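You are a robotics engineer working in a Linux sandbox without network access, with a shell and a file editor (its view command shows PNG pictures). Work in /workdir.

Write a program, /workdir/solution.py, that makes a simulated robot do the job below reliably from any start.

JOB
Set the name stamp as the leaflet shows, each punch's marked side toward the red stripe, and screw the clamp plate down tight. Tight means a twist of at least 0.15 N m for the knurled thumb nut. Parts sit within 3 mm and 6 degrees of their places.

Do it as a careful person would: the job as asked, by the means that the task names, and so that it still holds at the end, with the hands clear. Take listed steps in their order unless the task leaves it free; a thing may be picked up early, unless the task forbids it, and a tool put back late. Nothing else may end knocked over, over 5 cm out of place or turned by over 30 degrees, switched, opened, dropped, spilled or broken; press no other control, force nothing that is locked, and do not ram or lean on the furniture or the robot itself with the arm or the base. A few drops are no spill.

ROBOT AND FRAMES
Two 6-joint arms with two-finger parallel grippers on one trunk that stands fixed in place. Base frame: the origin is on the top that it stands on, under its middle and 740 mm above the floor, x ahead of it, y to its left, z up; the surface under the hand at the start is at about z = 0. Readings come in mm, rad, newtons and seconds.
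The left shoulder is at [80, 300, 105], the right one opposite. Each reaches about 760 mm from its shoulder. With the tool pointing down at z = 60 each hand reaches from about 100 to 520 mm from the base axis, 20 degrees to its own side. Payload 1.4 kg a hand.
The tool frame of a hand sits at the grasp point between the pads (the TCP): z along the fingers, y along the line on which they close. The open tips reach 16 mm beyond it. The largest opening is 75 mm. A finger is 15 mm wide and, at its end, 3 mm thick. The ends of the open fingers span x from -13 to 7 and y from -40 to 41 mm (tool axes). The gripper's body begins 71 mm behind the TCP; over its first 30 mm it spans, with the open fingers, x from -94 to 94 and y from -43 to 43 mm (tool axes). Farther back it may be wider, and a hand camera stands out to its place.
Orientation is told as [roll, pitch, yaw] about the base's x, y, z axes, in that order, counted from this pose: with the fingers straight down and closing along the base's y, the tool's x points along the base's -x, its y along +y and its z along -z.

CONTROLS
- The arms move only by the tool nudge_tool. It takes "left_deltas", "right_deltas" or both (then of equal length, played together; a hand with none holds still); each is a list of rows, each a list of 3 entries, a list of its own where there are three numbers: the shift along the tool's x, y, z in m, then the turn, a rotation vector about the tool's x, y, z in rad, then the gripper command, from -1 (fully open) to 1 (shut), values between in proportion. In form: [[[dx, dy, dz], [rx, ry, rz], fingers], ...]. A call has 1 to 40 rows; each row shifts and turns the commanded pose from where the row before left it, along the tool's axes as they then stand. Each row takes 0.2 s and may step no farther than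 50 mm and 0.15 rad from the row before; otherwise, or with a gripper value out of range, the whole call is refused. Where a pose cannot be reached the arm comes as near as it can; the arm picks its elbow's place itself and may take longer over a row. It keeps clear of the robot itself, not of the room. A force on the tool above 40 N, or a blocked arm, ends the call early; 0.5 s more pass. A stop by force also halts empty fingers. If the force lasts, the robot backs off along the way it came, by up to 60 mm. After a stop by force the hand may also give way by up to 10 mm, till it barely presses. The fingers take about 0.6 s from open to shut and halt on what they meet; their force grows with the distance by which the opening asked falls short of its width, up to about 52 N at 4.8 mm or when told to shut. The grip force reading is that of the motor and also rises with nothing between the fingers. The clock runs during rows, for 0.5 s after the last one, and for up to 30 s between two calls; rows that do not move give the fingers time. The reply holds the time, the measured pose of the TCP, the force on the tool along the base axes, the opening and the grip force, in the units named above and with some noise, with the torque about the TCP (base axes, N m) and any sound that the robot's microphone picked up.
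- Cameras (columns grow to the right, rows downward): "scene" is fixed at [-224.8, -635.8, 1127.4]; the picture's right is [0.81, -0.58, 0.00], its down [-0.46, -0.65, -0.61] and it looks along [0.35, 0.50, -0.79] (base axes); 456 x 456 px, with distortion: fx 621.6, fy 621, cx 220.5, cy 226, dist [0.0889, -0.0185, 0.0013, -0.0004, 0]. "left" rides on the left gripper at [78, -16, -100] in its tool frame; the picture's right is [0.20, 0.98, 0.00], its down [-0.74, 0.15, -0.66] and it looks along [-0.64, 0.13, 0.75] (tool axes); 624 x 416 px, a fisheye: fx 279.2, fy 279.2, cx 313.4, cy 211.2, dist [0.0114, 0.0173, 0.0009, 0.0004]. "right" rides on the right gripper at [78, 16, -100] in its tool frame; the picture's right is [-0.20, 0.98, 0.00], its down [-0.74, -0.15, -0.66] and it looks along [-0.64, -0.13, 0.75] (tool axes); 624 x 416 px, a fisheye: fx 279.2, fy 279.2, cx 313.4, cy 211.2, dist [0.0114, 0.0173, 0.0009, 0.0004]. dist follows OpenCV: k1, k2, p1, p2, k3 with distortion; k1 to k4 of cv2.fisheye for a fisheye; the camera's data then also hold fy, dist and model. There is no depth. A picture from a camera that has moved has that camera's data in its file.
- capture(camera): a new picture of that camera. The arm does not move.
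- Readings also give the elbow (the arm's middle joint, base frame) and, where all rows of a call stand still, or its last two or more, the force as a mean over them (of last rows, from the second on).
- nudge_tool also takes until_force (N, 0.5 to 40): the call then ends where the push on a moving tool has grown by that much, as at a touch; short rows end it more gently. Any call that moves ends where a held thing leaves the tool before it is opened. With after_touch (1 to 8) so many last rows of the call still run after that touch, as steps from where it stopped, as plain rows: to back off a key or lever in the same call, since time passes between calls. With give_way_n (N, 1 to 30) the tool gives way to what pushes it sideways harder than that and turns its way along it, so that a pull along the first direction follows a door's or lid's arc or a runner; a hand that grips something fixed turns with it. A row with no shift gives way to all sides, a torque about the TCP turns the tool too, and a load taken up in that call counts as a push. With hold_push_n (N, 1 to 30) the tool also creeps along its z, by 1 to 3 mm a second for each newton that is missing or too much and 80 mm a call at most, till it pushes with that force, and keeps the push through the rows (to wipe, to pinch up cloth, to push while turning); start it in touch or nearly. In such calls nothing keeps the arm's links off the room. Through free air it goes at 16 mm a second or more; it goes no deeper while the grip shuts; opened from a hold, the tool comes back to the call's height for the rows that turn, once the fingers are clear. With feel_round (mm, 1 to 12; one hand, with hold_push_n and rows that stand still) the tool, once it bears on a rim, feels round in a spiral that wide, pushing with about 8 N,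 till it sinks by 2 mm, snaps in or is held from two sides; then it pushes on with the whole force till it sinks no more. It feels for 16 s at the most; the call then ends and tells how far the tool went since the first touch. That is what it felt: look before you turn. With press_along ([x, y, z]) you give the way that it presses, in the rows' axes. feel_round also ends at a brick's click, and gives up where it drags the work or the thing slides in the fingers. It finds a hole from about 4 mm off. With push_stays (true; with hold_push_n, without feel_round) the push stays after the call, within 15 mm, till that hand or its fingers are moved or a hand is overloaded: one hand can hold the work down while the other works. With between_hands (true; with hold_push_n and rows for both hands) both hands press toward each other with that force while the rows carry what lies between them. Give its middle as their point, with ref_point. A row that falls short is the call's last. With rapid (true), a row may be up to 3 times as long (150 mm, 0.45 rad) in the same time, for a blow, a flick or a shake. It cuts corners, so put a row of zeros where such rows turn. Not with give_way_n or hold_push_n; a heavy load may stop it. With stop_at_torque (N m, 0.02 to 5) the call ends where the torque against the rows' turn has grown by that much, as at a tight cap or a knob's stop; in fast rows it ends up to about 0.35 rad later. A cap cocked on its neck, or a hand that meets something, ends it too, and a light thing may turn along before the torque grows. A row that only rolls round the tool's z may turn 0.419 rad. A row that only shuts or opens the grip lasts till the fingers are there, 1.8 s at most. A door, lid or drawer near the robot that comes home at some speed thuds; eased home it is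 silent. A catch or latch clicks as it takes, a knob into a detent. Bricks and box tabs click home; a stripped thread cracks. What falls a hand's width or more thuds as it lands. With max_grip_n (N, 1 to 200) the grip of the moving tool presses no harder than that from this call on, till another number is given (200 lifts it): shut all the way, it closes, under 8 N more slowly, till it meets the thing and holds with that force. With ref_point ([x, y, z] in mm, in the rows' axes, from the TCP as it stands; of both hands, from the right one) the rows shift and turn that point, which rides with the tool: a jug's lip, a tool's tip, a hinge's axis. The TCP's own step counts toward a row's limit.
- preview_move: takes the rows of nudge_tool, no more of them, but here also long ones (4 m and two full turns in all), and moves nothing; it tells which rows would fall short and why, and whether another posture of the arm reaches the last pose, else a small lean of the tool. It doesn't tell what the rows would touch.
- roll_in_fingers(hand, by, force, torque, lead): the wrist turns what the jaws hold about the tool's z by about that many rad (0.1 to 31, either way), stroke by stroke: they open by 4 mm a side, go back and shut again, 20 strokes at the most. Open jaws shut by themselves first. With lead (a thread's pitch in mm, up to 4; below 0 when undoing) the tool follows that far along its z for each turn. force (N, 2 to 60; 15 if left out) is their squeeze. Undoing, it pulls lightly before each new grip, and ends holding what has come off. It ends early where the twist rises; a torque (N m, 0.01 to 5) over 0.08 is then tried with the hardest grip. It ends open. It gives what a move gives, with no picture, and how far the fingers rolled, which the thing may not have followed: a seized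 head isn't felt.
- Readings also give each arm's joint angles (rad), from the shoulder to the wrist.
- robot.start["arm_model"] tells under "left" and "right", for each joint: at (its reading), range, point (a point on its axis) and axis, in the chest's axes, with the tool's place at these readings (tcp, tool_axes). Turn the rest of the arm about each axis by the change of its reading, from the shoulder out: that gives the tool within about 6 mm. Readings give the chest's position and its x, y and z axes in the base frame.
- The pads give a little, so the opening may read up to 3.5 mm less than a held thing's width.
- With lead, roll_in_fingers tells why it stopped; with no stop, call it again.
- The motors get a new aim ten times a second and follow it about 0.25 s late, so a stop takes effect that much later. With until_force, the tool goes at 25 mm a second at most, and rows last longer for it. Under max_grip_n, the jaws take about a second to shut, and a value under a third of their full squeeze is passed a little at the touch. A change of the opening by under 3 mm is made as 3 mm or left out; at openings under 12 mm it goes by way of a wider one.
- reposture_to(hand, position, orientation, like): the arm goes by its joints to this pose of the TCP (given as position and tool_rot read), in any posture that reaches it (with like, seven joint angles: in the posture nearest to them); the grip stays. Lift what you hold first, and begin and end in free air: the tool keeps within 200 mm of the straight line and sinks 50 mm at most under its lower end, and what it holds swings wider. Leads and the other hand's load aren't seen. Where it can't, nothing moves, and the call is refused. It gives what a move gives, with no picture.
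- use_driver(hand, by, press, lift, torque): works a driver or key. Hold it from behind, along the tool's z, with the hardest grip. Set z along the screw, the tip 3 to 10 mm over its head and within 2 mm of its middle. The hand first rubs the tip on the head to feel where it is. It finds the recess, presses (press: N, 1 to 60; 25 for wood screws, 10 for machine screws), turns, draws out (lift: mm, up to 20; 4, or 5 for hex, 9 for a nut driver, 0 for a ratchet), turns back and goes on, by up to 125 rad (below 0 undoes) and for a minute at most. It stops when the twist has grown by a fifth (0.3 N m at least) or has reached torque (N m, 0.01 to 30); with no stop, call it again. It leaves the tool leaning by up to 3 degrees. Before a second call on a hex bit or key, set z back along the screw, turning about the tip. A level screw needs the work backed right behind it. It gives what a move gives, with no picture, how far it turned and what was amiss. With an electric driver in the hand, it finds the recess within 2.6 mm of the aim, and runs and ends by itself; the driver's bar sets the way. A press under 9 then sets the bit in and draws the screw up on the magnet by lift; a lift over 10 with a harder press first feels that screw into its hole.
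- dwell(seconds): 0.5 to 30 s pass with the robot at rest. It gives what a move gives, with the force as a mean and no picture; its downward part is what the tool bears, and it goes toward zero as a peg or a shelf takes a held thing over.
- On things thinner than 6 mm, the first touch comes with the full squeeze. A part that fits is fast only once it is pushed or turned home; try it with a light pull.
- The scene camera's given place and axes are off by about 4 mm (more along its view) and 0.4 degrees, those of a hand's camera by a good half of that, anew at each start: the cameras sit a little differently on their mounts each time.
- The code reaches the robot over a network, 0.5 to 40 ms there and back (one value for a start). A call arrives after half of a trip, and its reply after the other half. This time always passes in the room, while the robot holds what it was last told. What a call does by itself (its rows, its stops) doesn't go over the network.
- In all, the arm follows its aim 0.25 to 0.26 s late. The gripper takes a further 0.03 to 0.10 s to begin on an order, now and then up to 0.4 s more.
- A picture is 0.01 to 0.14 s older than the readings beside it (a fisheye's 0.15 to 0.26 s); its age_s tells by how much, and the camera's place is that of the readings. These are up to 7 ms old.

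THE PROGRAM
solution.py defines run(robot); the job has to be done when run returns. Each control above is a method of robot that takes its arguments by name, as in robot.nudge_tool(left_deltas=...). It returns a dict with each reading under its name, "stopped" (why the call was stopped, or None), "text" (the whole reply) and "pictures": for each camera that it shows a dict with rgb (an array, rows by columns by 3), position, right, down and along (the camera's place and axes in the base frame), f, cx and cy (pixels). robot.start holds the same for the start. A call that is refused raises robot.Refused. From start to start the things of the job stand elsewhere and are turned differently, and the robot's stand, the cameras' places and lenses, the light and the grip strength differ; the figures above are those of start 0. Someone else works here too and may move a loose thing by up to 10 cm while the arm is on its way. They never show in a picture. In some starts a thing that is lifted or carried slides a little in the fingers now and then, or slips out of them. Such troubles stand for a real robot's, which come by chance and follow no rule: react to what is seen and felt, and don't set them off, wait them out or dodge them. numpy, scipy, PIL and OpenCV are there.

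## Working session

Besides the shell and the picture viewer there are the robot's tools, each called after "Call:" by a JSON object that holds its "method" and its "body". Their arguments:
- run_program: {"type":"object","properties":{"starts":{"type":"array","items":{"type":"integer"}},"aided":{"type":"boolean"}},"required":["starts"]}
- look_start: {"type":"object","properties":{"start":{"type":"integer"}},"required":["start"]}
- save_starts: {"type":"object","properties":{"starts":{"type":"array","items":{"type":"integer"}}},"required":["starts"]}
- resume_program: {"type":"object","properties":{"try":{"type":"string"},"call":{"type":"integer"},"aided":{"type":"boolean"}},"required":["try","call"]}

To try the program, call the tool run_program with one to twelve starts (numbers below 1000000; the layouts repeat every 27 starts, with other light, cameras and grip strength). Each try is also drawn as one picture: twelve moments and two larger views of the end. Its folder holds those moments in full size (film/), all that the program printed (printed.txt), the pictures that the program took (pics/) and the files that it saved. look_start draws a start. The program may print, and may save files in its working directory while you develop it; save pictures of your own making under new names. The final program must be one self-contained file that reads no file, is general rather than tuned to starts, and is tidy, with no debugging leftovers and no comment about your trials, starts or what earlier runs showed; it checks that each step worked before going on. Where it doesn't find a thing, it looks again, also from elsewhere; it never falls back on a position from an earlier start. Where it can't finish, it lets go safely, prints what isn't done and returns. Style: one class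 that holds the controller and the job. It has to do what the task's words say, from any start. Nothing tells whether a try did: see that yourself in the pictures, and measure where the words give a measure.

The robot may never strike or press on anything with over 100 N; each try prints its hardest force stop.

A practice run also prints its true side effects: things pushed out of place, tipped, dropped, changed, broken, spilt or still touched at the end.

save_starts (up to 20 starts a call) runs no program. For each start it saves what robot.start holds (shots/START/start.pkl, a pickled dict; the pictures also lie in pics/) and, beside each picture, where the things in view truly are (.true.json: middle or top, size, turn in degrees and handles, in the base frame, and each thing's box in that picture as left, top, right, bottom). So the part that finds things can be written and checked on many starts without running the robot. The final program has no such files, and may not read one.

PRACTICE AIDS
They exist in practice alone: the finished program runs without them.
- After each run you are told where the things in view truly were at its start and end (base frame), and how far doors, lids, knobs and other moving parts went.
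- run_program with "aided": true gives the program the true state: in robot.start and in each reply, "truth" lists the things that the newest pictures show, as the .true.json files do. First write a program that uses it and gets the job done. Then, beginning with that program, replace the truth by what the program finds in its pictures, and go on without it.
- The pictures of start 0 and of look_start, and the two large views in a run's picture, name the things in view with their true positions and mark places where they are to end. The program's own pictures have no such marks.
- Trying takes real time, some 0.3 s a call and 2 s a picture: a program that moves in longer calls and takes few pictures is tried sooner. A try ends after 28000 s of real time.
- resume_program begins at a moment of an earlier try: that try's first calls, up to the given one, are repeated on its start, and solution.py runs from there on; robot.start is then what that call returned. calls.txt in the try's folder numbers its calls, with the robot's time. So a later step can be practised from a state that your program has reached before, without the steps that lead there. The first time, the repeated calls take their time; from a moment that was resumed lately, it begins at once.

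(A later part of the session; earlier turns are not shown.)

```bash
cd /workdir && cat src/d_vision.py
```

```text
    # What stands where

    def metal(self):
        return [box(self.holder, *HOLDER, 0, HOLDER_TOP), *self.boxes_of(self.plate)]

    def ground(self, points):
        """The height of the table, the mat, the holder or the plate at given places."""
        heights = np.zeros(points.shape[:-1])
        for place, half in [box(np.eye(4), *np.add(MAT, 1), 0, MAT_TOP), *self.metal()]:
            inside = (abs((points - place[:3, 3])[..., :2] @ place[:2, :2]) < half[:2]).all(-1)
            heights = np.where(inside, place[2, 3] + half[2], heights)
        return heights

    def pocket(self, row, index):
        """The pose of a punch that sits in a pocket."""
        x, letters = LINES[row]
        y = (index - (len(letters) - 1) / 2) * PITCH
        return self.holder @ pose((x, y, POCKET_FLOOR), -np.pi / 2 * Z)

    def boxes_of(self, thing, place=None):
        place = thing.pose if place is None else place
        if thing.kind == "punch":
            return [box(place, *FOOT), box(place, *SHANK[:3], 31)]
        if thing.kind == "plate":
            return [box(place, *PLATE, 0, PLATE_THICK)]
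        return [box(place @ turned(Z, angle), NUT_RADIUS, 0.6 * NUT_RADIUS, 0, NUT_HIGH)
                for angle in np.pi / 3 * np.arange(3)]

    def trunk(self):
        """Boxes around the robot's mast and the feet of its arms."""
        solids = [box(self.base, 52, 52, 0, 90), box(self.base, 32, 32, 0, 600)]
        for arm in self.arms:
            foot = self.base @ arm.foot
            solids += [box(foot, 38, 102, 0, 5), box(foot, 45, 45, 0, 150)]
        return solids

    def solids(self, but=()):
        """Boxes around all that stands on the mat and the table."""
        solids = self.trunk()
        for side in (1, -1):
            solids += [box(self.holder @ pose((0, side * STUD_Y, 0)), 4, 4, 28, STUD_TOP),
                       box(pose((PLATE_X, side * 90, 0)), 42, 7, 0, REST_TOP)]
        if not any(self.holder is other for other in but):
            solids.append(box(self.holder, *HOLDER, 0, HOLDER_TOP))
        for thing in [self.plate, *self.things]:
            if not any(thing is other for other in but):
                solids += self.boxes_of(thing)
        return solids

    def hidden(self, view, points, solids, grown=0.0):
        """Which points lie behind or in one of the solids, seen from the camera."""
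        eye, hit = view.pose[:3, 3], np.zeros(len(points), bool)
        rays = (points - eye).astype(np.float32)
        for place, half in solids:
            start = (eye - place[:3, 3]) @ place[:3, :3]
            along = place[:3, :3].T.astype(np.float32) @ rays.T + 1e-6
            a, b = ((side * (half + grown) - start)[:, None].astype(np.float32) / along
                    for side in (-1, 1))
            enter, leave = np.minimum(a, b).max(0), np.maximum(a, b).min(0)
            hit |= (enter < leave) & (enter < 0.995) & (leave > 0)
        return hit

    # Pictures

    def hand_points(self, arm, gap, step):
        """Points on the hand in the tool frame, one array for each convex piece."""
        pieces = [(piece + gap / 2 * Y) * (1, side, 1)
                  for piece in skin(FINGER, step) for side in (1, -1)]
        return pieces + skin(PALM, 2 * step) + skin(WRIST, 2 * step)

    def new_view(self, picture, place, arm=None):
        """A picture made ready for measuring, with the hand's own pixels masked."""
        rgb = cv2.GaussianBlur(picture["rgb"].astype(np.float32), (0, 0), 0.6)
        hand = np.zeros(rgb.shape[:2], np.uint8)
        if arm:
            for piece in self.hand_points(arm, arm.gap, 6):
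                outline = pixels(picture, moved(inv(arm.camera), piece)).round().astype(np.int32)
                cv2.fillConvexPoly(hand, cv2.convexHull(outline), 1)
            grey = np.median(rgb[ndimage.binary_erosion(hand, iterations=8)], axis=0) + 5
            rgb *= grey.mean() / grey
        red, green, blue = rgb.transpose(2, 0, 1)
        light, top = (red + blue) / 2, np.maximum(np.maximum(red, green), blue)
        colour = (np.maximum(red, green) - np.minimum(red, blue)) / (top + 20)
        lit = cv2.erode((cv2.blur(top, (5, 5)) > 6).astype(np.float32), np.ones((9, 9)))
        clear = lit * (1 - cv2.dilate(hand, np.ones((3, 3))))
        return SimpleNamespace(
            lens=picture, pose=place, lit=lit, clear=clear,
            margin=cv2.distanceTransform(np.pad(clear, 1).astype(np.uint8), cv2.DIST_L2, 5)[1:-1, 1:-1],
            channels=np.array([light, 200 * (green - red) / (green + red + 20),
                               200 * (blue - green) / (blue + green + 20),
                               200 * colour + np.maximum(light - 85, 0) / 1.5]))

    def framed(self, view, cameras, points):
        """Whether things at the points lie wholly in a view like this one, from camera poses."""
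        local = moved(inv(cameras), points)
        return sample(view.margin, pixels(view.lens, local)) * norm(local, axis=-1) > 17 * view.lens["f"]

    def find_edges(self, view, edges, change, reach):
        """Searches across each edge point, so many pixels to both sides, for the steepest rise.
        Gives the pixels, the search directions, which points are in view and which were found."""
        at, ahead, aside = (project(view, moved(change, edges[:, :3] + step / 2))
                            for step in (0, edges[:, 3:6], edges[:, 6:9]))
        across = (ahead - at)[:, ::-1] * (1, -1)
        across *= (np.sign(((aside - at) * across).sum(1)) / (norm(across, axis=1) + 1e-9))[:, None]
        steps = np.arange(-reach - 1, reach + 1.1, 0.5)
        line = at[:, None] + steps[:, None] * across[:, None]
        where = np.broadcast_arrays(edges[:, 9:10], line[..., 1], line[..., 0])
        profile = ndimage.map_coordinates(view.channels, where, order=1, mode="nearest")
        rise = 2 * ndimage.gaussian_filter1d(profile, 1.5, order=1) * sample(view.clear, line)
        peak = rise[:, 2:-2].argmax(1) + 2
        before, best, after = (rise[np.arange(len(peak)), peak + i] for i in (-1, 0, 1))
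        offset = steps[peak] + np.clip((after - before) / (2 * best - before - after + 1e-6), -2, 2) / 4
        seen = sample(view.clear, at) > 0.99
        found = seen & (best > 5) & (best >= before) & (best >= after)
        return at + offset[:, None] * across, across, seen, found

    def align(self, view, edges, pivot, doubt, reaches, six=np.zeros(6)):
        """Fits edges to a picture by a twist about the pivot, whose covariance is the doubt."""
        to_pivot, nudges = inv(pivot), np.vstack([np.zeros(6), 1e-4 * np.eye(6)])
        for reach in reaches:
            change = pivot @ twisted(six) @ to_pivot
            target, across, seen, found = self.find_edges(view, edges, change, reach)
            found &= (edges[:, 10] == 0) | (reach <= 3)
            for width in np.maximum(0.5, reach / np.array([2, 3, 5])):
                at = project(view, moved(pivot @ twisted(six + nudges) @ to_pivot, edges[:, :3]))
                off = ((at - target) * across).sum(-1)
                slope = (off[1:] - off[0]) / 1e-4
                weighted = slope * found / (1 + (off[0] / width) ** 2) / max(1, reach / 3) ** 2
                left = doubt @ inv(np.eye(6) + weighted @ slope.T @ doubt)
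                six = left @ weighted @ (six @ slope - off[0])
        good = found & (abs(off[0]) < 1.2)
        return SimpleNamespace(six=six, doubt=left, change=pivot @ twisted(six) @ to_pivot,
                               seen=seen, good=good, share=good.sum() / max(seen.sum(), 10))

    def placed(self, edges, place):
        turn = place[:3, :3].T
        return np.hstack([moved(place, edges[:, :3]), edges[:, 3:6] @ turn, edges[:, 6:9] @ turn,
                          edges[:, 9:]])

    def mat_edges(self, view):
        edges = rectangle(MAT_TOP * Z, MAT, 1, GREEN, 4, step=8)
        edges[((view.pose[:3, 3] - edges[:, :3]) * edges[:, 6:9]).sum(1) < 0, 2] = 0
        return edges

    def holder_edges(self, view):
        """The holder's outline, and those rims of empty pockets whose wall faces the camera."""
        taken = [thing.seat for thing in self.things]
        edges = [self.placed(rectangle(HOLDER_TOP * Z, HOLDER, 1, LIGHT, 2), self.holder)]
        for seat in (seat for seat in SEATS if seat not in taken):
            rim = rectangle((HOLDER_TOP - POCKET_FLOOR) * Z, POCKET[::-1], -1, LIGHT, 2.5, fine=True)
            rim = self.placed(rim, self.pocket(*seat))
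            sight = rim[:, :3] - view.pose[:3, 3]
            edges.append(rim[(sight * rim[:, 6:9]).sum(1) > (sight ** 2).sum(1) / 700])
        return np.vstack(edges)

    def plate_edges(self, place):
        edges = [rectangle(x * X + PLATE_THICK * Z, half, -1, LIGHT, 2, fine=True)
                 for x, half in SLOTS] + [rectangle(PLATE_THICK * Z, PLATE, 1, LIGHT, 5)]
        return self.placed(np.vstack(edges), place)

    def in_sight(self, view, edges):
        inside = sample(view.lit, project(view, edges[:, :3])) > 0
        return edges[inside][~self.hidden(view, edges[inside, :3] + Z, self.solids())]

    def register(self, arm, view):
        """Finds the camera's true pose from the station's edges and calibrates the arm by it."""
        keep = np.exp(-abs(arm.q - arm.last_look).max() / 0.3)
        fade = np.r_[np.ones(30), np.full(6, keep)]
        arm.model, arm.last_look = arm.model * fade, arm.q
        arm.doubt = arm.doubt * np.outer(fade, fade) + np.diag(ARM_SPREAD ** 2 * (1.0001 - fade ** 2))
        models = arm.model + np.vstack([np.zeros(36), 1e-4 * np.eye(36)])
        cameras = self.tool(arm, model=models) @ arm.camera
        view.pose = cameras[0]
        slope = twist(inv(cameras[1:]) @ view.pose).T / 1e-4
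        doubt = slope @ arm.doubt @ slope.T
        fixed = self.in_sight(view, np.vstack([self.mat_edges(view), self.holder_edges(view)]))
        edges = fixed
        if self.plate_is_landmark:
            edges = np.vstack([fixed, self.in_sight(view, self.plate_edges(self.plate.pose))])
        fit = self.align(view, edges, view.pose, doubt, (7, 3, 2))
        wider = arm.doubt + np.diag(ARM_SPREAD ** 2) / 30
        wide = slope @ wider @ slope.T
        for guess in self.random.multivariate_normal(np.zeros(6), wide, 6 if arm.looks > 2 else 16):
            if fit.share > 0.85 or fit.seen.sum() < 30:
                break
            other = self.align(view, edges, view.pose, wide, (30, 20, 14, 7, 3, 2), guess)
            if other.share > fit.share + 0.1:
                fit, doubt, arm.doubt = other, wide, wider
        good, seen = (np.add.reduceat(np.r_[part, 0], [0, len(fixed)]) for part in (fit.good, fit.seen))
        if good[0] > 0.75 * seen[0] > 40 and good[1] < 0.3 * seen[1] and seen[1] > 60:
            self.plate_is_landmark = False
            if not self.plate.seat:
                self.lost.append(self.plate)
            return self.register(arm, view)
        view.sure = fit.share > (0.6 if arm.looks else 0.8) and fit.good.sum() > 25
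        view.fit = fit  # DBG
        if view.sure:
            gain = arm.doubt @ slope.T @ inv(doubt)
            arm.doubt -= gain @ (doubt - fit.doubt) @ gain.T
            seen_from = inv(fit.change) @ view.pose
            for _ in range(2):
                arm.model += gain @ twist(inv(seen_from) @ self.tool(arm) @ arm.camera)
            view.pose, arm.looks = seen_from, arm.looks + 1

    def look(self, arm):
        picture = self.robot.capture(camera=arm.name)["pictures"][arm.name]
        view = self.new_view(picture, None, arm)
        if arm.held:
            arm.held.pose = self.tool(arm) @ arm.held.grasp
        self.register(arm, view)
        if arm.held:
            arm.held.pose = self.tool(arm) @ arm.held.grasp
        return view

    def mount_camera(self, arm):
        """Finds where the camera sits on the hand, from the open fingers in the first picture."""
        view = self.new_view(self.robot.start["pictures"][arm.name], arm.camera, arm)
        arm.window, view.clear = view, view.lit
        edges = np.vstack([edge(*((np.array([a, b]) + arm.gap / 2 * Y) * (1, side, 1)),
                                out * (1, side, 1), PLAIN, step=2)
                           for a, b, out in FINGER_EDGES for side in (1, -1)])
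        fit = self.align(view, edges, np.eye(4), np.diag([5.0, 4, 6, 0, 0, 0]), (10, 5, 2))
        if fit.share > 0.45:
            arm.camera = inv(fit.change) @ arm.camera

    # Letters

    def letter_patterns(self):
        """Each letter at each turn as seen on a small disc, and the part that its face covers."""
        disc = grid(np.arange(-7, 7.1, 0.7), np.arange(-7, 7.1, 0.7), 0)
        disc = disc[norm(disc, axis=1) < 7.4]
        angles = np.radians(np.arange(0, 360, 6))
        local = moved(turned(Z, -angles), disc)
        face = np.tile((abs(local[..., :2]) < (6.8, 5.7)).all(-1), (len(STROKES), 1))
        face = face / face.sum(1, keepdims=True)
        ink = np.vstack([stroke_image(letter, local, 0.45) for letter in STROKES])
        ink -= (ink * face).sum(1, keepdims=True)
        ink *= face / np.sqrt((ink ** 2 * face).sum(1, keepdims=True))
        return SimpleNamespace(disc=disc, angles=angles, face=face.T, ink=ink.T)

    def guess_letter(self, view, middle):
        """The letter and the pose of the upright punch whose face best matches near a point."""
        patterns, middles = self.patterns, middle + grid(range(-2, 3), range(-2, 3), 0)
        patches = sample(view.channels[LIGHT], project(view, middles[:, None] + patterns.disc))
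        spread = np.sqrt(abs(patches ** 2 @ patterns.face - (patches @ patterns.face) ** 2))
        match = (patches @ patterns.ink / (spread + 2)).reshape(len(middles), len(STROKES), -1)
        at, letter, angle = lowest(-match)
        place = pose(middles[at] - FACE_Z * Z, patterns.angles[angle] * Z)
        return list(STROKES)[letter], place, match.max()

    def fit_letter(self, view, letter, place):
        """Shifts and turns a punch in the plane of its face till its letter matches the picture.
        Gives the pose and the correlation."""
        points = grid(np.arange(-6.5, 6.6, 0.5), np.arange(-5.5, 5.6, 0.5), FACE_Z)
        ink = stroke_image(letter, points, 0.2 + norm(view.pose[:3, 3] - place[:3, 3]) / 900)
        nudges = twisted(np.vstack([np.zeros(6), np.diag([.2, .2, 0, 0, 0, .04])[[0, 1, 5]]]))
        for _ in range(6):
            at = project(view, moved(place @ nudges, points))
            shown = sample(view.clear, at[0]) > 0.99
            if shown.mean() < 0.35:
                return place, 0.0
            light = sample(view.channels[LIGHT], at[:, shown])
            terms = np.column_stack([*(light[0] - light[1:]), ink[shown], np.ones(shown.sum())])
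            step = np.clip(np.linalg.lstsq(terms, light[0], rcond=None)[0][:3], -4, 4)
            place = place @ pose((.2 * step[0], .2 * step[1], 0), .04 * step[2] * Z)
        return place, np.corrcoef(light[0] + 1e-3 * ink[shown], ink[shown])[0, 1]

    def read_letter(self, view, middle):
        letter, place, match = self.guess_letter(view, middle)
        if match > 0.55:
            letter, place, _ = self.guess_letter(view, place[:3, 3] + FACE_Z * Z)
            place, match = self.fit_letter(view, letter, place)
        return letter, place, match

    def letters_in(self, view):
        """The upright punches that a picture shows from above: letter, pose and correlation."""
        eye, height = view.pose[:3, 3], MAT_TOP + FACE_Z
        span = min(1.4 * (eye[2] - height), 240)
        xs, ys = (np.arange(max(c - span, -half - 70), min(c + span, half + 70))
                  for c, half in zip(eye, MAT))
        points = plane(xs, ys, height)
        at = project(view, points)
        light = sample(view.channels[LIGHT], at).astype(np.float32)
        around = cv2.morphologyEx(light, cv2.MORPH_OPEN, np.ones((6, 6)))
        white = cv2.blur((light - around) / (around + 40), (10, 10))
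        white = cv2.GaussianBlur(white, (0, 0), 2) * sample(view.clear, at)
        peaks = (white == cv2.dilate(white, np.ones((13, 13)))) & (white > 0.15)
        middles = points[peaks][np.argsort(-white[peaks])]
        seated = [solid for thing in self.things if thing.seat for solid in self.boxes_of(thing)]
        known = self.hidden(view, middles, seated, 1) | self.hidden(view, middles - 12 * Z, self.metal(), 1)
        pockets, found = np.array([self.pocket(*seat)[:2, 3] for seat in SEATS]), []
        for middle in middles[~known][:24]:
            sunk, standing = (eye + (middle - eye) * (floor + FACE_Z - eye[2]) / (height - eye[2])
                              for floor in (POCKET_FLOOR, self.ground(middle)))
            in_pocket = norm(pockets - sunk[:2], axis=1).min() < 4
            letter, place, match = self.read_letter(view, sunk if in_pocket else standing)
            if match > 0.86 and all(norm(place[:3, 3] - other[1][:3, 3]) > 8 for other in found):
                found.append((letter, place, match))
        return found

    def side_contrast(self, view, punch, place, side):
        """How uneven a broad side of an upright punch looks; None where it isn't seen well."""
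        points = moved(place, grid(range(-4, 5), side * SHANK[1], MARK_Z + np.arange(-3, 4)))
        sight, at = view.pose[:3, 3] - points[0], project(view, points)
        if (norm(sight) > 280 or side * sight @ place[:3, 1] < 0.45 * norm(sight)
                or sample(view.clear, at).min() < 0.99
                or self.hidden(view, points[::2], self.solids(but=[punch]), 1.5).any()):
            return None
        light = sample(view.channels[LIGHT], at)
        return light.std() / (light.mean() + 10)

    # Outlines

    def cover(self, view, solids, grown):
        """The pixels that some solids cover."""
        covered = np.zeros(view.clear.shape, np.uint8)
        for place, half in solids:
            long = np.eye(3)[half.argmax()]
            cuts = np.linspace(-half.max(), half.max(), int(half.max() / 25) + 2)
            for a, b in zip(cuts, cuts[1:]):
                piece = place @ pose((a + b) / 2 * long), half * (1 - long) + (b - a) / 2 * long + grown
                outline = project(view, corners(piece))
                if np.ptp(outline, axis=0).max() < 400:
                    cv2.fillConvexPoly(covered, cv2.convexHull(outline.round().astype(np.int32)), 1)
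        return covered > 0

    def likeness(self, view, kind):
        """For each pixel, 1 where it has the colour of a punch's or a nut's top and -1 where it
        hasn't; 0 where the hand or something known may be seen, but for bare metal tops."""
        tops = self.cover(view, [box(place, *half[:2] - 1.5, half[2], half[2])
                                 for place, half in self.metal()], 0)
        pockets = [box(self.pocket(*seat), *POCKET[::-1], *[HOLDER_TOP - POCKET_FLOOR] * 2) for seat in SEATS]
        known = self.cover(view, self.solids(but=[self.holder, self.plate]) + pockets, 1.5)
        shown = view.clear * ~(known | (self.cover(view, self.metal(), 1.5) & ~tops))
        light = view.channels[LIGHT]
        blue = view.channels[BLUE] - np.percentile(view.channels[BLUE][view.clear > 0], 30)
        if kind == "punch":
            bright = np.percentile(np.r_[light[tops & (shown > 0)], 0], 70)
            like = np.minimum(blue - 18, np.where(tops, 0.6 * bright - light, np.inf))
        else:
            like = np.maximum(-8 - blue, np.where(tops, -np.inf, light - 200))
        like = np.where(shown > 0, np.clip(like / 3, -1, 1), -1).astype(np.float32)
        return shown * cv2.morphologyEx(like, cv2.MORPH_CLOSE, np.ones((9, 9)))

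    def edge_field(self, view):
        """A picture's edges as complex numbers: their strength, and twice their direction."""
        light = np.log(cv2.GaussianBlur(view.lens["rgb"].astype(np.float32), (0, 0), 0.8) + 20)
        field = ((cv2.Sobel(light, -1, 0, 1) - 1j * cv2.Sobel(light, -1, 1, 0)) ** 2).sum(-1)
        strength = np.sqrt(abs(field)).astype(np.float32) + 1e-6
        return field / strength / (cv2.dilate(strength, np.ones((5, 5))) + 0.15) * view.clear

    def fit_outline(self, views, kind, places, spread):
        """Moves each of some poses till the thing's edges lie on those of the pictures. Gives the
        better ones of these poses, the best first, and how well they match."""
        rows, fields = creases(kind), [self.edge_field(view) for view in views]
        for scale in (1, 1, 0.7, 0.5, 0.35, 0.25, 0.2, 0.15, 0.1):
            steps = self.random.normal(size=(len(places), max(12, 150 // len(places)), 6))
            steps[:, 0] = 0
            middles = moved(places, rows[:, 0]).mean(1, keepdims=True)
            tried = about(middles, twisted(steps * scale * spread)) @ places[:, None]
            scores, total = 0, 0
            for view, field in zip(views, fields):
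                sight = moved(inv(places), view.pose[None, :3, 3]) - rows[:, 0]
                facing = (sight[:, :, None] * rows[:, 2:]).sum(-1).max(-1) > 0.1 * norm(sight, axis=-1)
                start, end = (project(view, moved(places, rows[:, 0] + part * rows[:, 1])) for part in (0, 1))
                along = ((end - start) @ (1, 1j) + 1e-6)[:, None]
                weights = facing[:, None] * abs(along)
                weights /= weights.sum(-1, keepdims=True)
                at = project(view, moved(tried, rows[:, 0]))
                field = ndimage.gaussian_filter(field, max(3 * scale - 0.9, 0))
                scores += (weights * sample(field, at) * (abs(along) / along) ** 2).real.sum(-1)
                total += np.maximum((weights * sample(view.clear, at)).sum(-1), 0.8)
            scores /= total
            order = np.argsort(-scores.max(1))[:max(8, int(len(places) * (1 if scale > 0.6 else 0.5)))]
            places, matches = tried[order, scores[order].argmax(1)], scores[order].max(1)
        return places, matches

    def refit(self, view, kind, place, spread):
        places, matches = self.fit_outline([view], kind, np.tile(place, (16, 1, 1)), spread)
        return places[0], matches[0]

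    def fit_plate(self, views, place, spread, reaches=(9, 3, 2)):
        """Fits the plate's edges to pictures. Gives its pose and the share of the edges found."""
        doubt, good, seen = np.diag(np.square(spread)), 0, 10
        for view in views:
            fit = self.align(view, self.plate_edges(place), place, doubt, reaches)
            place, doubt = fit.change @ place, fit.doubt
            good, seen = good + fit.good.sum(), seen + fit.seen.sum()
        return place, good / seen

    def measure(self, view, thing):
        """Where a picture shows a thing, near to its noted pose; None if it isn't there."""
        if thing.kind == "plate":
            place, match = self.fit_plate([view], thing.pose, (2, 2, 0, 0, 0, 0.02))
            if match < 0.8:
                place, match = self.fit_plate([view], thing.pose, (3, 3, 3, 0.03, 0.1, 0.02), (14, 7, 3, 2))
            there = match > 0.55
        elif thing.letter:
            starts = pose(grid((-3, 0, 3), (-3, 0, 3), 0)) @ thing.pose
            place, match = max((self.fit_letter(view, thing.letter, start) for start in starts),
                               key=lambda fit: fit[1])
            there = match > 0.68 or (match > 0.5 and self.refit(view, "punch", place, (1, 1, 0, 0, 0, 0.03))[1] > 0.4)
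        else:
            place, match = self.refit(view, thing.kind, thing.pose, (3, 3, 0, 0, 0, 0.15 * (thing.kind == "punch")))
            there = match > 0.33
        self.say("   measure", thing.kind, thing.letter, twist(inv(thing.pose) @ place) * [1, 1, 1, 57, 57, 57], round(match, 2))  # DBG
        return place if there else None

    def has_slid(self, view, arm):
        """Looks whether the thing in a hand has slid down in the fingers, and notes how far."""
        thing = arm.held
        starts = pose(np.outer(range(-18, 0), Z)) @ thing.pose
        places, matches = self.fit_outline([view], thing.kind, starts, (0.3, 0.3, 1, 0, 0, 0))
        slid = matches[0] > self.refit(view, thing.kind, thing.pose, (0.3, 0.3, 0.3, 0, 0, 0))[1] + 0.12
        if slid:
            self.say("   slid", (places[0] - thing.pose)[:3, 3], "%.2f" % matches[0])  # DBG
            thing.pose, thing.grasp = places[0], inv(self.tool(arm)) @ places[0]
        return slid
```

```bash
cd /workdir && cat src/e_room.py src/f_search.py
```

```text
    # Keeping clear of things

    def relief(self, but=()):
        """A height map with a cell per mm, in layers that are grown sideways more and more."""
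        heights = np.zeros(2 * RELIEF_SPAN, np.float32)
        solids = [box(np.eye(4), *MAT, 0, MAT_TOP)] + self.solids(but)
        for points in sorted(map(corners, solids), key=lambda points: points[:, 2].max()):
            outline = (points[:, :2] + RELIEF_SPAN)[:, ::-1].round().astype(np.int32)
            cv2.fillConvexPoly(heights, cv2.convexHull(outline), points[:, 2].max())
        return np.dstack([cv2.dilate(heights, cv2.getStructuringElement(
            cv2.MORPH_ELLIPSE, (2 * grown + 1, 2 * grown + 1))) for grown in RELIEF_GROWTH])

    def clearance(self, relief, places, points):
        """For each pose, about how far the points that ride with it stay from everything."""
        at = moved(places, points)
        cells = np.clip(at[..., :2] + RELIEF_SPAN + 0.5, 0, 2 * RELIEF_SPAN - 1).astype(int)
        above = (at[..., 2:] - relief[cells[..., 0], cells[..., 1]]).min(-2)
        room = np.maximum(above, np.r_[-np.inf, RELIEF_GROWTH[:-1]]).min(-1)
        sheet = moved(inv(self.leaflet.pose), at)
        beside = abs(sheet[..., 1]) - self.leaflet.half
        return np.minimum(room, np.maximum(-sheet[..., 0] - 2, beside - 8).min(-1))

    def outline(self, arm, opening):
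        """Points on the whole hand, in the tool frame."""
        camera = np.vstack(skin(CAMERA, 14)) * (1, arm.side, 1)
        tips = [(piece + opening / 2 * Y) * (1, side, 1)
                for piece in skin(FINGER[:2], 5) for side in (1, -1)]
        return np.vstack([camera, *tips, *self.hand_points(arm, opening, 13)])

    def carried(self, arm):
        """Points on the hand and on what it holds, in the tool frame."""
        solids = self.boxes_of(arm.held, arm.held.grasp) if arm.held else []
        return np.vstack([self.outline(arm, max(arm.opening, arm.gap)),
                          *(moved(place, grid(*[np.linspace(-h, h, int(h / 6) + 2) for h in half]))
                            for place, half in solids)])

    def above(self, arm, tool):
        """The pose straight above a tool pose at which the hand is free to travel."""
        level = CEILING + (4 if arm.held else 12)
        return pose(max(0, level - moved(tool, self.carried(arm))[:, 2].min()) * Z) @ tool

    def rise(self, arm):
        tool = self.tool(arm)
        goal = self.above(arm, tool)
        if goal[2, 3] > tool[2, 3] + 5:
            path = self.links_for(arm, self.straight(tool, goal, 7), margin=-0.3)
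            self.drive(arm, np.vstack([self.links(arm), path[~np.isnan(path[:, 0])]]), free=False)

    def make_way(self, arm):
        for other in self.arms:
            if other is not arm and not other.parked:
                self.park(other)

    def travel(self, arm, goal):
        """Takes an arm to the goal's link angles, with the other one out of the way."""
        self.make_way(arm)
        if not self.arc(arm, goal):
            self.park(arm)
            if not self.arc(arm, goal):
                raise RuntimeError("there is no clear way for the hand")

    def arc(self, arm, goal, leeway=8):
        """Moves the joints on the lowest arc that clears everything. Tells whether that worked."""
        if np.isnan(goal).any():
            raise RuntimeError("a pose is out of reach")
        self.rise(arm)
        if arm.astray:
            self.resync(arm)
        start, points, s = self.links(arm), self.carried(arm), np.linspace(0, 1, 61)[:, None]
        relief = np.maximum(self.relief(but=[arm.held]), CEILING)
        ahead = np.clip(s * 1.3 - 0.15, 0, 1)
        ahead, bump = ahead ** 2 * (3 - 2 * ahead), np.sin(np.pi / 2 * np.clip(4 - abs(8 * s - 4), 0, 1))
        best = None
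        for rise in (0, .04, .08, .13, .2, .3, .45):
            path = start + (goal - start) * (ahead if rise else s) - rise * bump * np.eye(6)[1]
            tools = self.tool(arm, path)
            room = np.minimum(self.clearance(relief, tools, points),
                              self.room_from_body(arm, tools, path) + 8)
            gone = np.r_[0, np.cumsum(norm(np.diff(moved(tools, points[::40]), axis=0), axis=2).max(1))]
            needed = np.minimum(11, np.minimum(min(room[0], 3) - 2 + gone / 8,
                                               min(room[-1], 3) - 2 + (gone[-1] - gone) / 8))
            if best is None or (room - needed).min() > best[0] + 1:
                best = (room - needed).min(), path, gone
            if best[0] >= 0:
                break
        spare, path, gone = best
        if spare < -leeway:
            return False
        marks = gone[-1] * eased(gone[-1] / 40 + 3)
        return self.drive(arm, np.column_stack([np.interp(marks, gone, joint) for joint in path.T]))

    def parking(self, arm):
        return PARKED * (arm.side, 1, 1, 1, 1, 1)

    def park(self, arm):
        arm.parked = any(self.arc(arm, self.parking(arm), leeway=np.inf) for _ in range(3))
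        if not arm.parked:
            raise RuntimeError(f"the {arm.name} arm does not get out of the way")

    # Finding things

    def find_station(self):
        """Finds the mat in the scene camera, which tells roughly where the robot stands."""
        picture = self.robot.capture(camera="scene")["pictures"]["scene"]
        view = self.new_view(picture, camera_pose(picture))
        points = plane(np.arange(-100, 800, 4), np.arange(-800, 800, 4), MAT_TOP)
        green = view.channels[GREEN] - np.percentile(view.channels[GREEN], 94) + 25
        green = np.clip(sample(green, project(view, points)), -15, 15)
        patches = [(2, 0, 0, *MAT), (-1, 0, 0, *np.add(MAT, 40)), (-2, HOLDER_X, 0, *HOLDER),
                   (-2, PLATE_X, 0, *PLATE)]
        mat = best_place(points, green, patches, np.radians(np.arange(-20, 20.1, 1)))
        self.base = inv(mat @ pose(-MAT_TOP * Z))

    def top_view(self, points, images):
        """The mean of one image for each view of this search, at the points that they show."""
        total, count = 0, 0.3
        for view, image in zip(self.views, images):
            sight = view.pose[:3, 3] - points
            values = sample(image, project(view, points)) * (sight[..., 2] > 0.5 * norm(sight, axis=-1))
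            total, count = total + values, count + abs(values)
        return total / count

    def colourless(self, points):
        """From -1 to 1, how far the views of this search agree on grey or white at the points."""
        return self.top_view(points, [view.clear * np.clip(2 - abs(view.channels[GREEN]) / 5, -1, 1)
                                      for view in self.views])

    def before_leaflet(self, points):
        sheet = moved(inv(self.leaflet.pose), points)
        return (sheet[..., 0] < 0) | (abs(sheet[..., 1]) > self.leaflet.half)

    def find_leaflet(self):
        """Finds the leaflet's lower edge, where the wood ends and the paper begins."""
        points = plane(np.arange(MAT[0] + 2, 300, 2), np.arange(-450, 450, 2), 6)
        patches = [(1, 8, 0, 8, LEAFLET_HALF), (-1, -8, 0, 8, LEAFLET_HALF),
                   (-2, 4, LEAFLET_HALF + 20, 4, 20), (-2, 4, -LEAFLET_HALF - 20, 4, 20)]
        foot = best_place(points, self.colourless(points), patches, np.radians(np.arange(-15, 15.1, 0.5)))
        self.leaflet = SimpleNamespace(pose=foot @ turned(Y, LEAFLET_LEAN), half=LEAFLET_HALF)
        self.say("leaflet", foot[:2, 3], heading(foot) * 57)  # DBG

    def find_plate(self):
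        """Finds the plate as a long grey patch, or else where it was last, or on the holder."""
        self.look_over(self.plate.pose[:3, 3], 260)
        points = plane(np.arange(-260, 261, 3), np.arange(-460, 461, 3), REST_TOP)
        open_ground = (abs(points - self.holder[:3, 3])[..., :2] > np.add(HOLDER, 8)).any(-1)
        grey = self.colourless(points) * open_ground * self.before_leaflet(points)
        patch = best_place(points, grey, [(2, 0, 0, *PLATE), (-1, 0, 0, *np.add(PLATE, 20))],
                           np.radians(range(-90, 90, 2)))
        for rough in (patch, self.plate.pose, self.holder):
            views, fits = self.close_views(rough[:3, 3]), []
            for height, turn, tilt in grid((MAT_TOP, REST_TOP, 30, 45), (0, np.pi), (-0.35, 0, 0.35)):
                place = pose((*rough[:2, 3], height), (heading(rough) + turn) * Z) @ turned(Y, tilt)
                place, _ = self.fit_plate(views, place, (6, 6, 6, 0.15, 0.08, 0.05), (18, 10, 5))
                fits.append(self.fit_plate(views, place, (2, 2, 2, 0.05, 0.02, 0.02), (5, 3, 2)))
            place, match = max(fits, key=lambda fit: fit[1])
            self.say("  find plate", len(views), twist(rough) * [1, 1, 1, 57, 57, 57], twist(place) * [1, 1, 1, 57, 57, 57], np.array([f[1] for f in fits]))  # DBG
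            if match > 0.65:
                self.plate.pose = place
                return
        raise RuntimeError("the plate is not found")

    def outlooks(self, arm):
        """Many safe poses from which an arm can look around: their link angles, and the share of
        the station's edges that each shows."""
        if arm.outlooks is None:
            options = grid(range(-200, 161, 45), range(-420, 421, 60), (85, 120),
                           np.radians(np.arange(0, 360, 30)), (-25, 0, 25))
            tools = hand_poses(options[:, :3], *options[:, 3:].T)
            tools = tools[self.effort(arm, tools) < 3]
            tools = tools[self.clearance(np.maximum(self.relief(), CEILING), tools,
                                         self.outline(arm, 75)[::3]) > 11.9]
            marks = np.vstack([rectangle(MAT_TOP * Z, MAT, 1, GREEN, 4, step=20),
                               rectangle((HOLDER_X, 0, HOLDER_TOP), HOLDER, 1, LIGHT, 2, step=8)])
            shown = self.framed(arm.window, tools @ arm.camera, marks[:, :3])
            arm.outlooks = self.links_for(arm, tools), shown.mean(1)
        return arm.outlooks

    def sharpness(self, arm, cameras, points, normal):
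        """From 0 to 1, how well camera poses show points on surfaces that face the normal."""
        sight = cameras[:, None, :3, 3] - points
        distance = norm(sight, axis=-1)
        return (self.framed(arm.window, cameras, points) * np.clip((280 - distance) / 120, 0, 1)
                * np.clip((sight @ normal / distance - 0.64) / 0.22, 0, 1))

    def inspect(self, points, normal=Z, need=0.5):
        """Looks from places that this search has not used yet till the points are seen well."""
        cameras = [self.tool(arm, self.outlooks(arm)[0]) @ arm.camera for arm in self.arms]
        offers = [self.sharpness(*pair, points, normal) for pair in zip(self.arms, cameras)]
        wanted, eyes = np.full(len(points), need), [view.pose[:3, 3] for view in self.views]
        for _ in range(4 + len(points) // 25):
            choices = []
            for arm, places, offer in zip(self.arms, cameras, offers):
                (links, shown), gain = arm.outlooks, np.minimum(offer, wanted).sum(1) / need
                for eye in eyes:
                    gain[norm(places[:, :3, 3] - eye, axis=1) < 45] = 0
                gain[(gain < 0.3 + len(points) / 150) | (shown < 0.1)] = 0
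                worth = gain * (1 + shown) / (3 + 1.5 * abs(links - arm.q).max(1) + 8 * arm.parked)
                choices.append((worth.max(), arm, worth.argmax(), places, offer))
            worth, arm, index, places, offer = max(choices, key=lambda choice: choice[0])
            if worth <= 0:
                return
            eyes.append(places[index, :3, 3])
            if self.look_from(arm, arm.outlooks[0][index]):
                wanted = np.maximum(wanted - offer[index], 0)

    def look_from(self, arm, links):
        """Adds a view to this search. Tells whether that worked."""
        arm.opening = 75.0
        try:
            self.travel(arm, links)
        except RuntimeError:
            return False
        view = self.look(arm)
        if view.sure:
            self.views.append(view)
            self.note_letters(view)
        return view.sure

    def calibrate(self, arm):
        """Looks from several postures that show much of the station."""
        links, shown = self.outlooks(arm)
        worth = shown.copy()
        for _ in range(8):
            best = links[worth.argmax()]
            self.look_from(arm, best)
            if arm.looks >= 3:
                return
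            worth *= np.minimum(norm((links - best) * (3, 2, 2, 1, 1, 0.7), axis=1) / 2, 1)
        raise RuntimeError(f"the {arm.name} camera does not find the holder")

    def note_letters(self, view):
        """Notes the punches that a picture shows beyond doubt, or as an earlier picture did."""
        for letter, place, match in self.letters_in(view):
            again = any(letter == other and norm(place[:3, 3] - at) < 2.5 for other, at in self.reads)
            self.reads.append((letter, place[:3, 3]))
            if match < 0.93 and not again:
                continue
            punch = self.thing_at("punch", place[:3, 3])
            if not punch:
                punch = self.new_thing("punch", place)
                self.things.append(punch)
            if match > punch.match and not punch.seat:
                if letter in SYMMETRIC and place[:3, 0] @ punch.pose[:3, 0] < 0:
                    place = place @ turned(Z, np.pi)
                same = letter == punch.letter and place[:3, 0] @ punch.pose[:3, 0] > 0.95
                punch.sided = letter not in SYMMETRIC or (punch.sided and same)
                punch.letter, punch.pose, punch.match = letter, place, match

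    def thing_at(self, kind, point):
        return next((thing for thing in self.things if thing.kind == kind
                     and norm(middle_of(thing)[:2] - point[:2]) < 12), None)

    def forget(self, thing):
        self.things = [other for other in self.things if other is not thing]

    def strays(self, kind):
        """The places where all views agree on the colour of a thing that isn't noted yet."""
        points = plane(np.arange(-250, 251, 2), np.arange(-460, 461, 2), 0)
        points[..., 2] = self.ground(points) + (15 if kind == "punch" else NUT_HIGH)
        solid = self.top_view(points, [self.likeness(view, kind) for view in self.views]) > 0.5
        solid &= self.before_leaflet(points)
        labels, count = ndimage.label(ndimage.binary_opening(solid, np.ones((4, 4))))
        blobs = [points[labels == label + 1] for label in range(count)]
        self.say("strays", kind, [(blob.mean(0)[:2].round().tolist(), len(blob)) for blob in blobs])  # DBG
        return [blob.mean(0) for blob in blobs if 30 < len(blob) < 450]

    def close_views(self, point):
        """The few views of this search that show a point from nearest."""
        views = [view for view in self.views if self.framed(view, view.pose, point[None])[0]]
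        return sorted(views, key=lambda view: norm(view.pose[:3, 3] - point))[:3]

    def examine(self, kind, point):
        """Finds how a stray thing lies, by its edges as seen from several sides."""
        tilts = [(0, 0), (40, 0), (90, 0)] if kind == "nut" else [(0, 0), (0, 90), (99, 0), (180, 0)]
        grounds = np.unique(self.ground(point + grid((-12, 12), (-12, 12), 0)))
        turns = turned(Z, np.radians(range(0, 360, 20)))[:, None] @ resting(kind, tilts)
        starts = (pose(grid(*point[:2], grounds))[:, None, None] @ turns).reshape(-1, 4, 4)
        first = self.random.random() * 2 * np.pi
        for looks in range(5):
            if looks:
                self.inspect(point[None], moved(turned(Z, first + 2.2 * looks), [(0.5, 0, 0.87)])[0])
            views = self.close_views(point)
            if self.thing_at(kind, point) or (looks and not views):
                return
            if len(views) < 2 - (looks > 2):
                continue
            places, matches = self.fit_outline(views, kind, starts, (4, 4, 0, 0, 0, 0.15))
            place, match = places[0], matches[0]
            alike = (places[:, :3, 2] @ place[:3, 2] > 0.9) & (abs(places[:, 2, 0] ** 2 - place[2, 0] ** 2) < 0.5)
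            rival = np.max(matches[~alike], initial=0) if kind == "punch" else 0
            places, matches = self.fit_outline(views, kind, places, (2, 2, 2, 0.2, 0.2, 0.2))
            self.say("  examine", kind, point, len(views), "match %.2f rival %.2f free %.2f" % (match, rival, matches[0]), place[:3, 3], place[:3, 2], places[0][:3, 3], places[0][:3, 2])  # DBG
            if matches[0] > match + 0.13:
                place, match = places[0], matches[0]
            if match > OUTLINE_MATCH[kind] + 0.02 * (4 - looks) and match > rival + 0.025 * (4 - looks):
                self.things.append(self.new_thing(kind, place))
                return
            if looks and match < 0.7 * OUTLINE_MATCH[kind]:
                return

    def look_over(self, middle, radius):
        """Begins a new search: looks over the part of the table that lies around a point."""
        points = grid(range(-200, 201, 20), range(-400, 401, 20), 30)
        self.views, self.reads = [], []
        self.inspect(points[norm(points[:, :2] - middle[:2], axis=1) < radius], need=0.15)

    def note_strays(self, middle, radius):
        for kind in ("punch", "nut"):
            for point in self.strays(kind):
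                if norm(point[:2] - middle[:2]) < radius + 20 and not self.thing_at(kind, point):
                    self.examine(kind, point)
        for punch in self.things:
            for view in self.close_views(punch.pose[:3, 3]) if punch.letter else ():
                self.note_mark(view, punch)
        self.say("things", " ".join("%s%s(%.0f,%.0f)" % (t.letter or t.kind, "" if t.pose[2, 2] > .95 else "~", *t.pose[:2, 3]) for t in self.things if not t.seat))  # DBG

    def search(self, middle=np.zeros(2), radius=500):
        self.look_over(middle, radius)
        self.note_strays(middle, radius)

    def find_marked_side(self, punch):
        """Turns the noted pose of a punch with a symmetric letter so that -y is its marked side."""
        self.views = []
        for side in (-1, 1, -1, 1):
            normal = (0.8 * side * punch.pose[:3, 1] + 0.6 * Z)
            seen = len(self.views)
            self.inspect(moved(punch.pose, [MARK_Z * Z]), normal)
            for view in self.views[seen:]:
                self.note_mark(view, punch)
            if punch.sided:
                return

    def note_mark(self, view, punch):
        for side in (-1, 1):
            if punch.sided or self.side_contrast(view, punch, punch.pose, side) is None:
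                continue
            place, match = self.refit(view, "punch", punch.pose, (2, 2, 0, 0, 0, 0.03))
            contrast = self.side_contrast(view, punch, place, side)
            self.say("  mark", punch.letter, punch.pose[:2, 3], side, contrast, "%.2f" % match)  # DBG
            if match > OUTLINE_MATCH["punch"] and contrast is not None and abs(contrast - 0.12) > 0.03:
                if (contrast > 0.12) == (side > 0):
                    punch.pose = punch.pose @ turned(Z, np.pi)
                punch.sided = True
```

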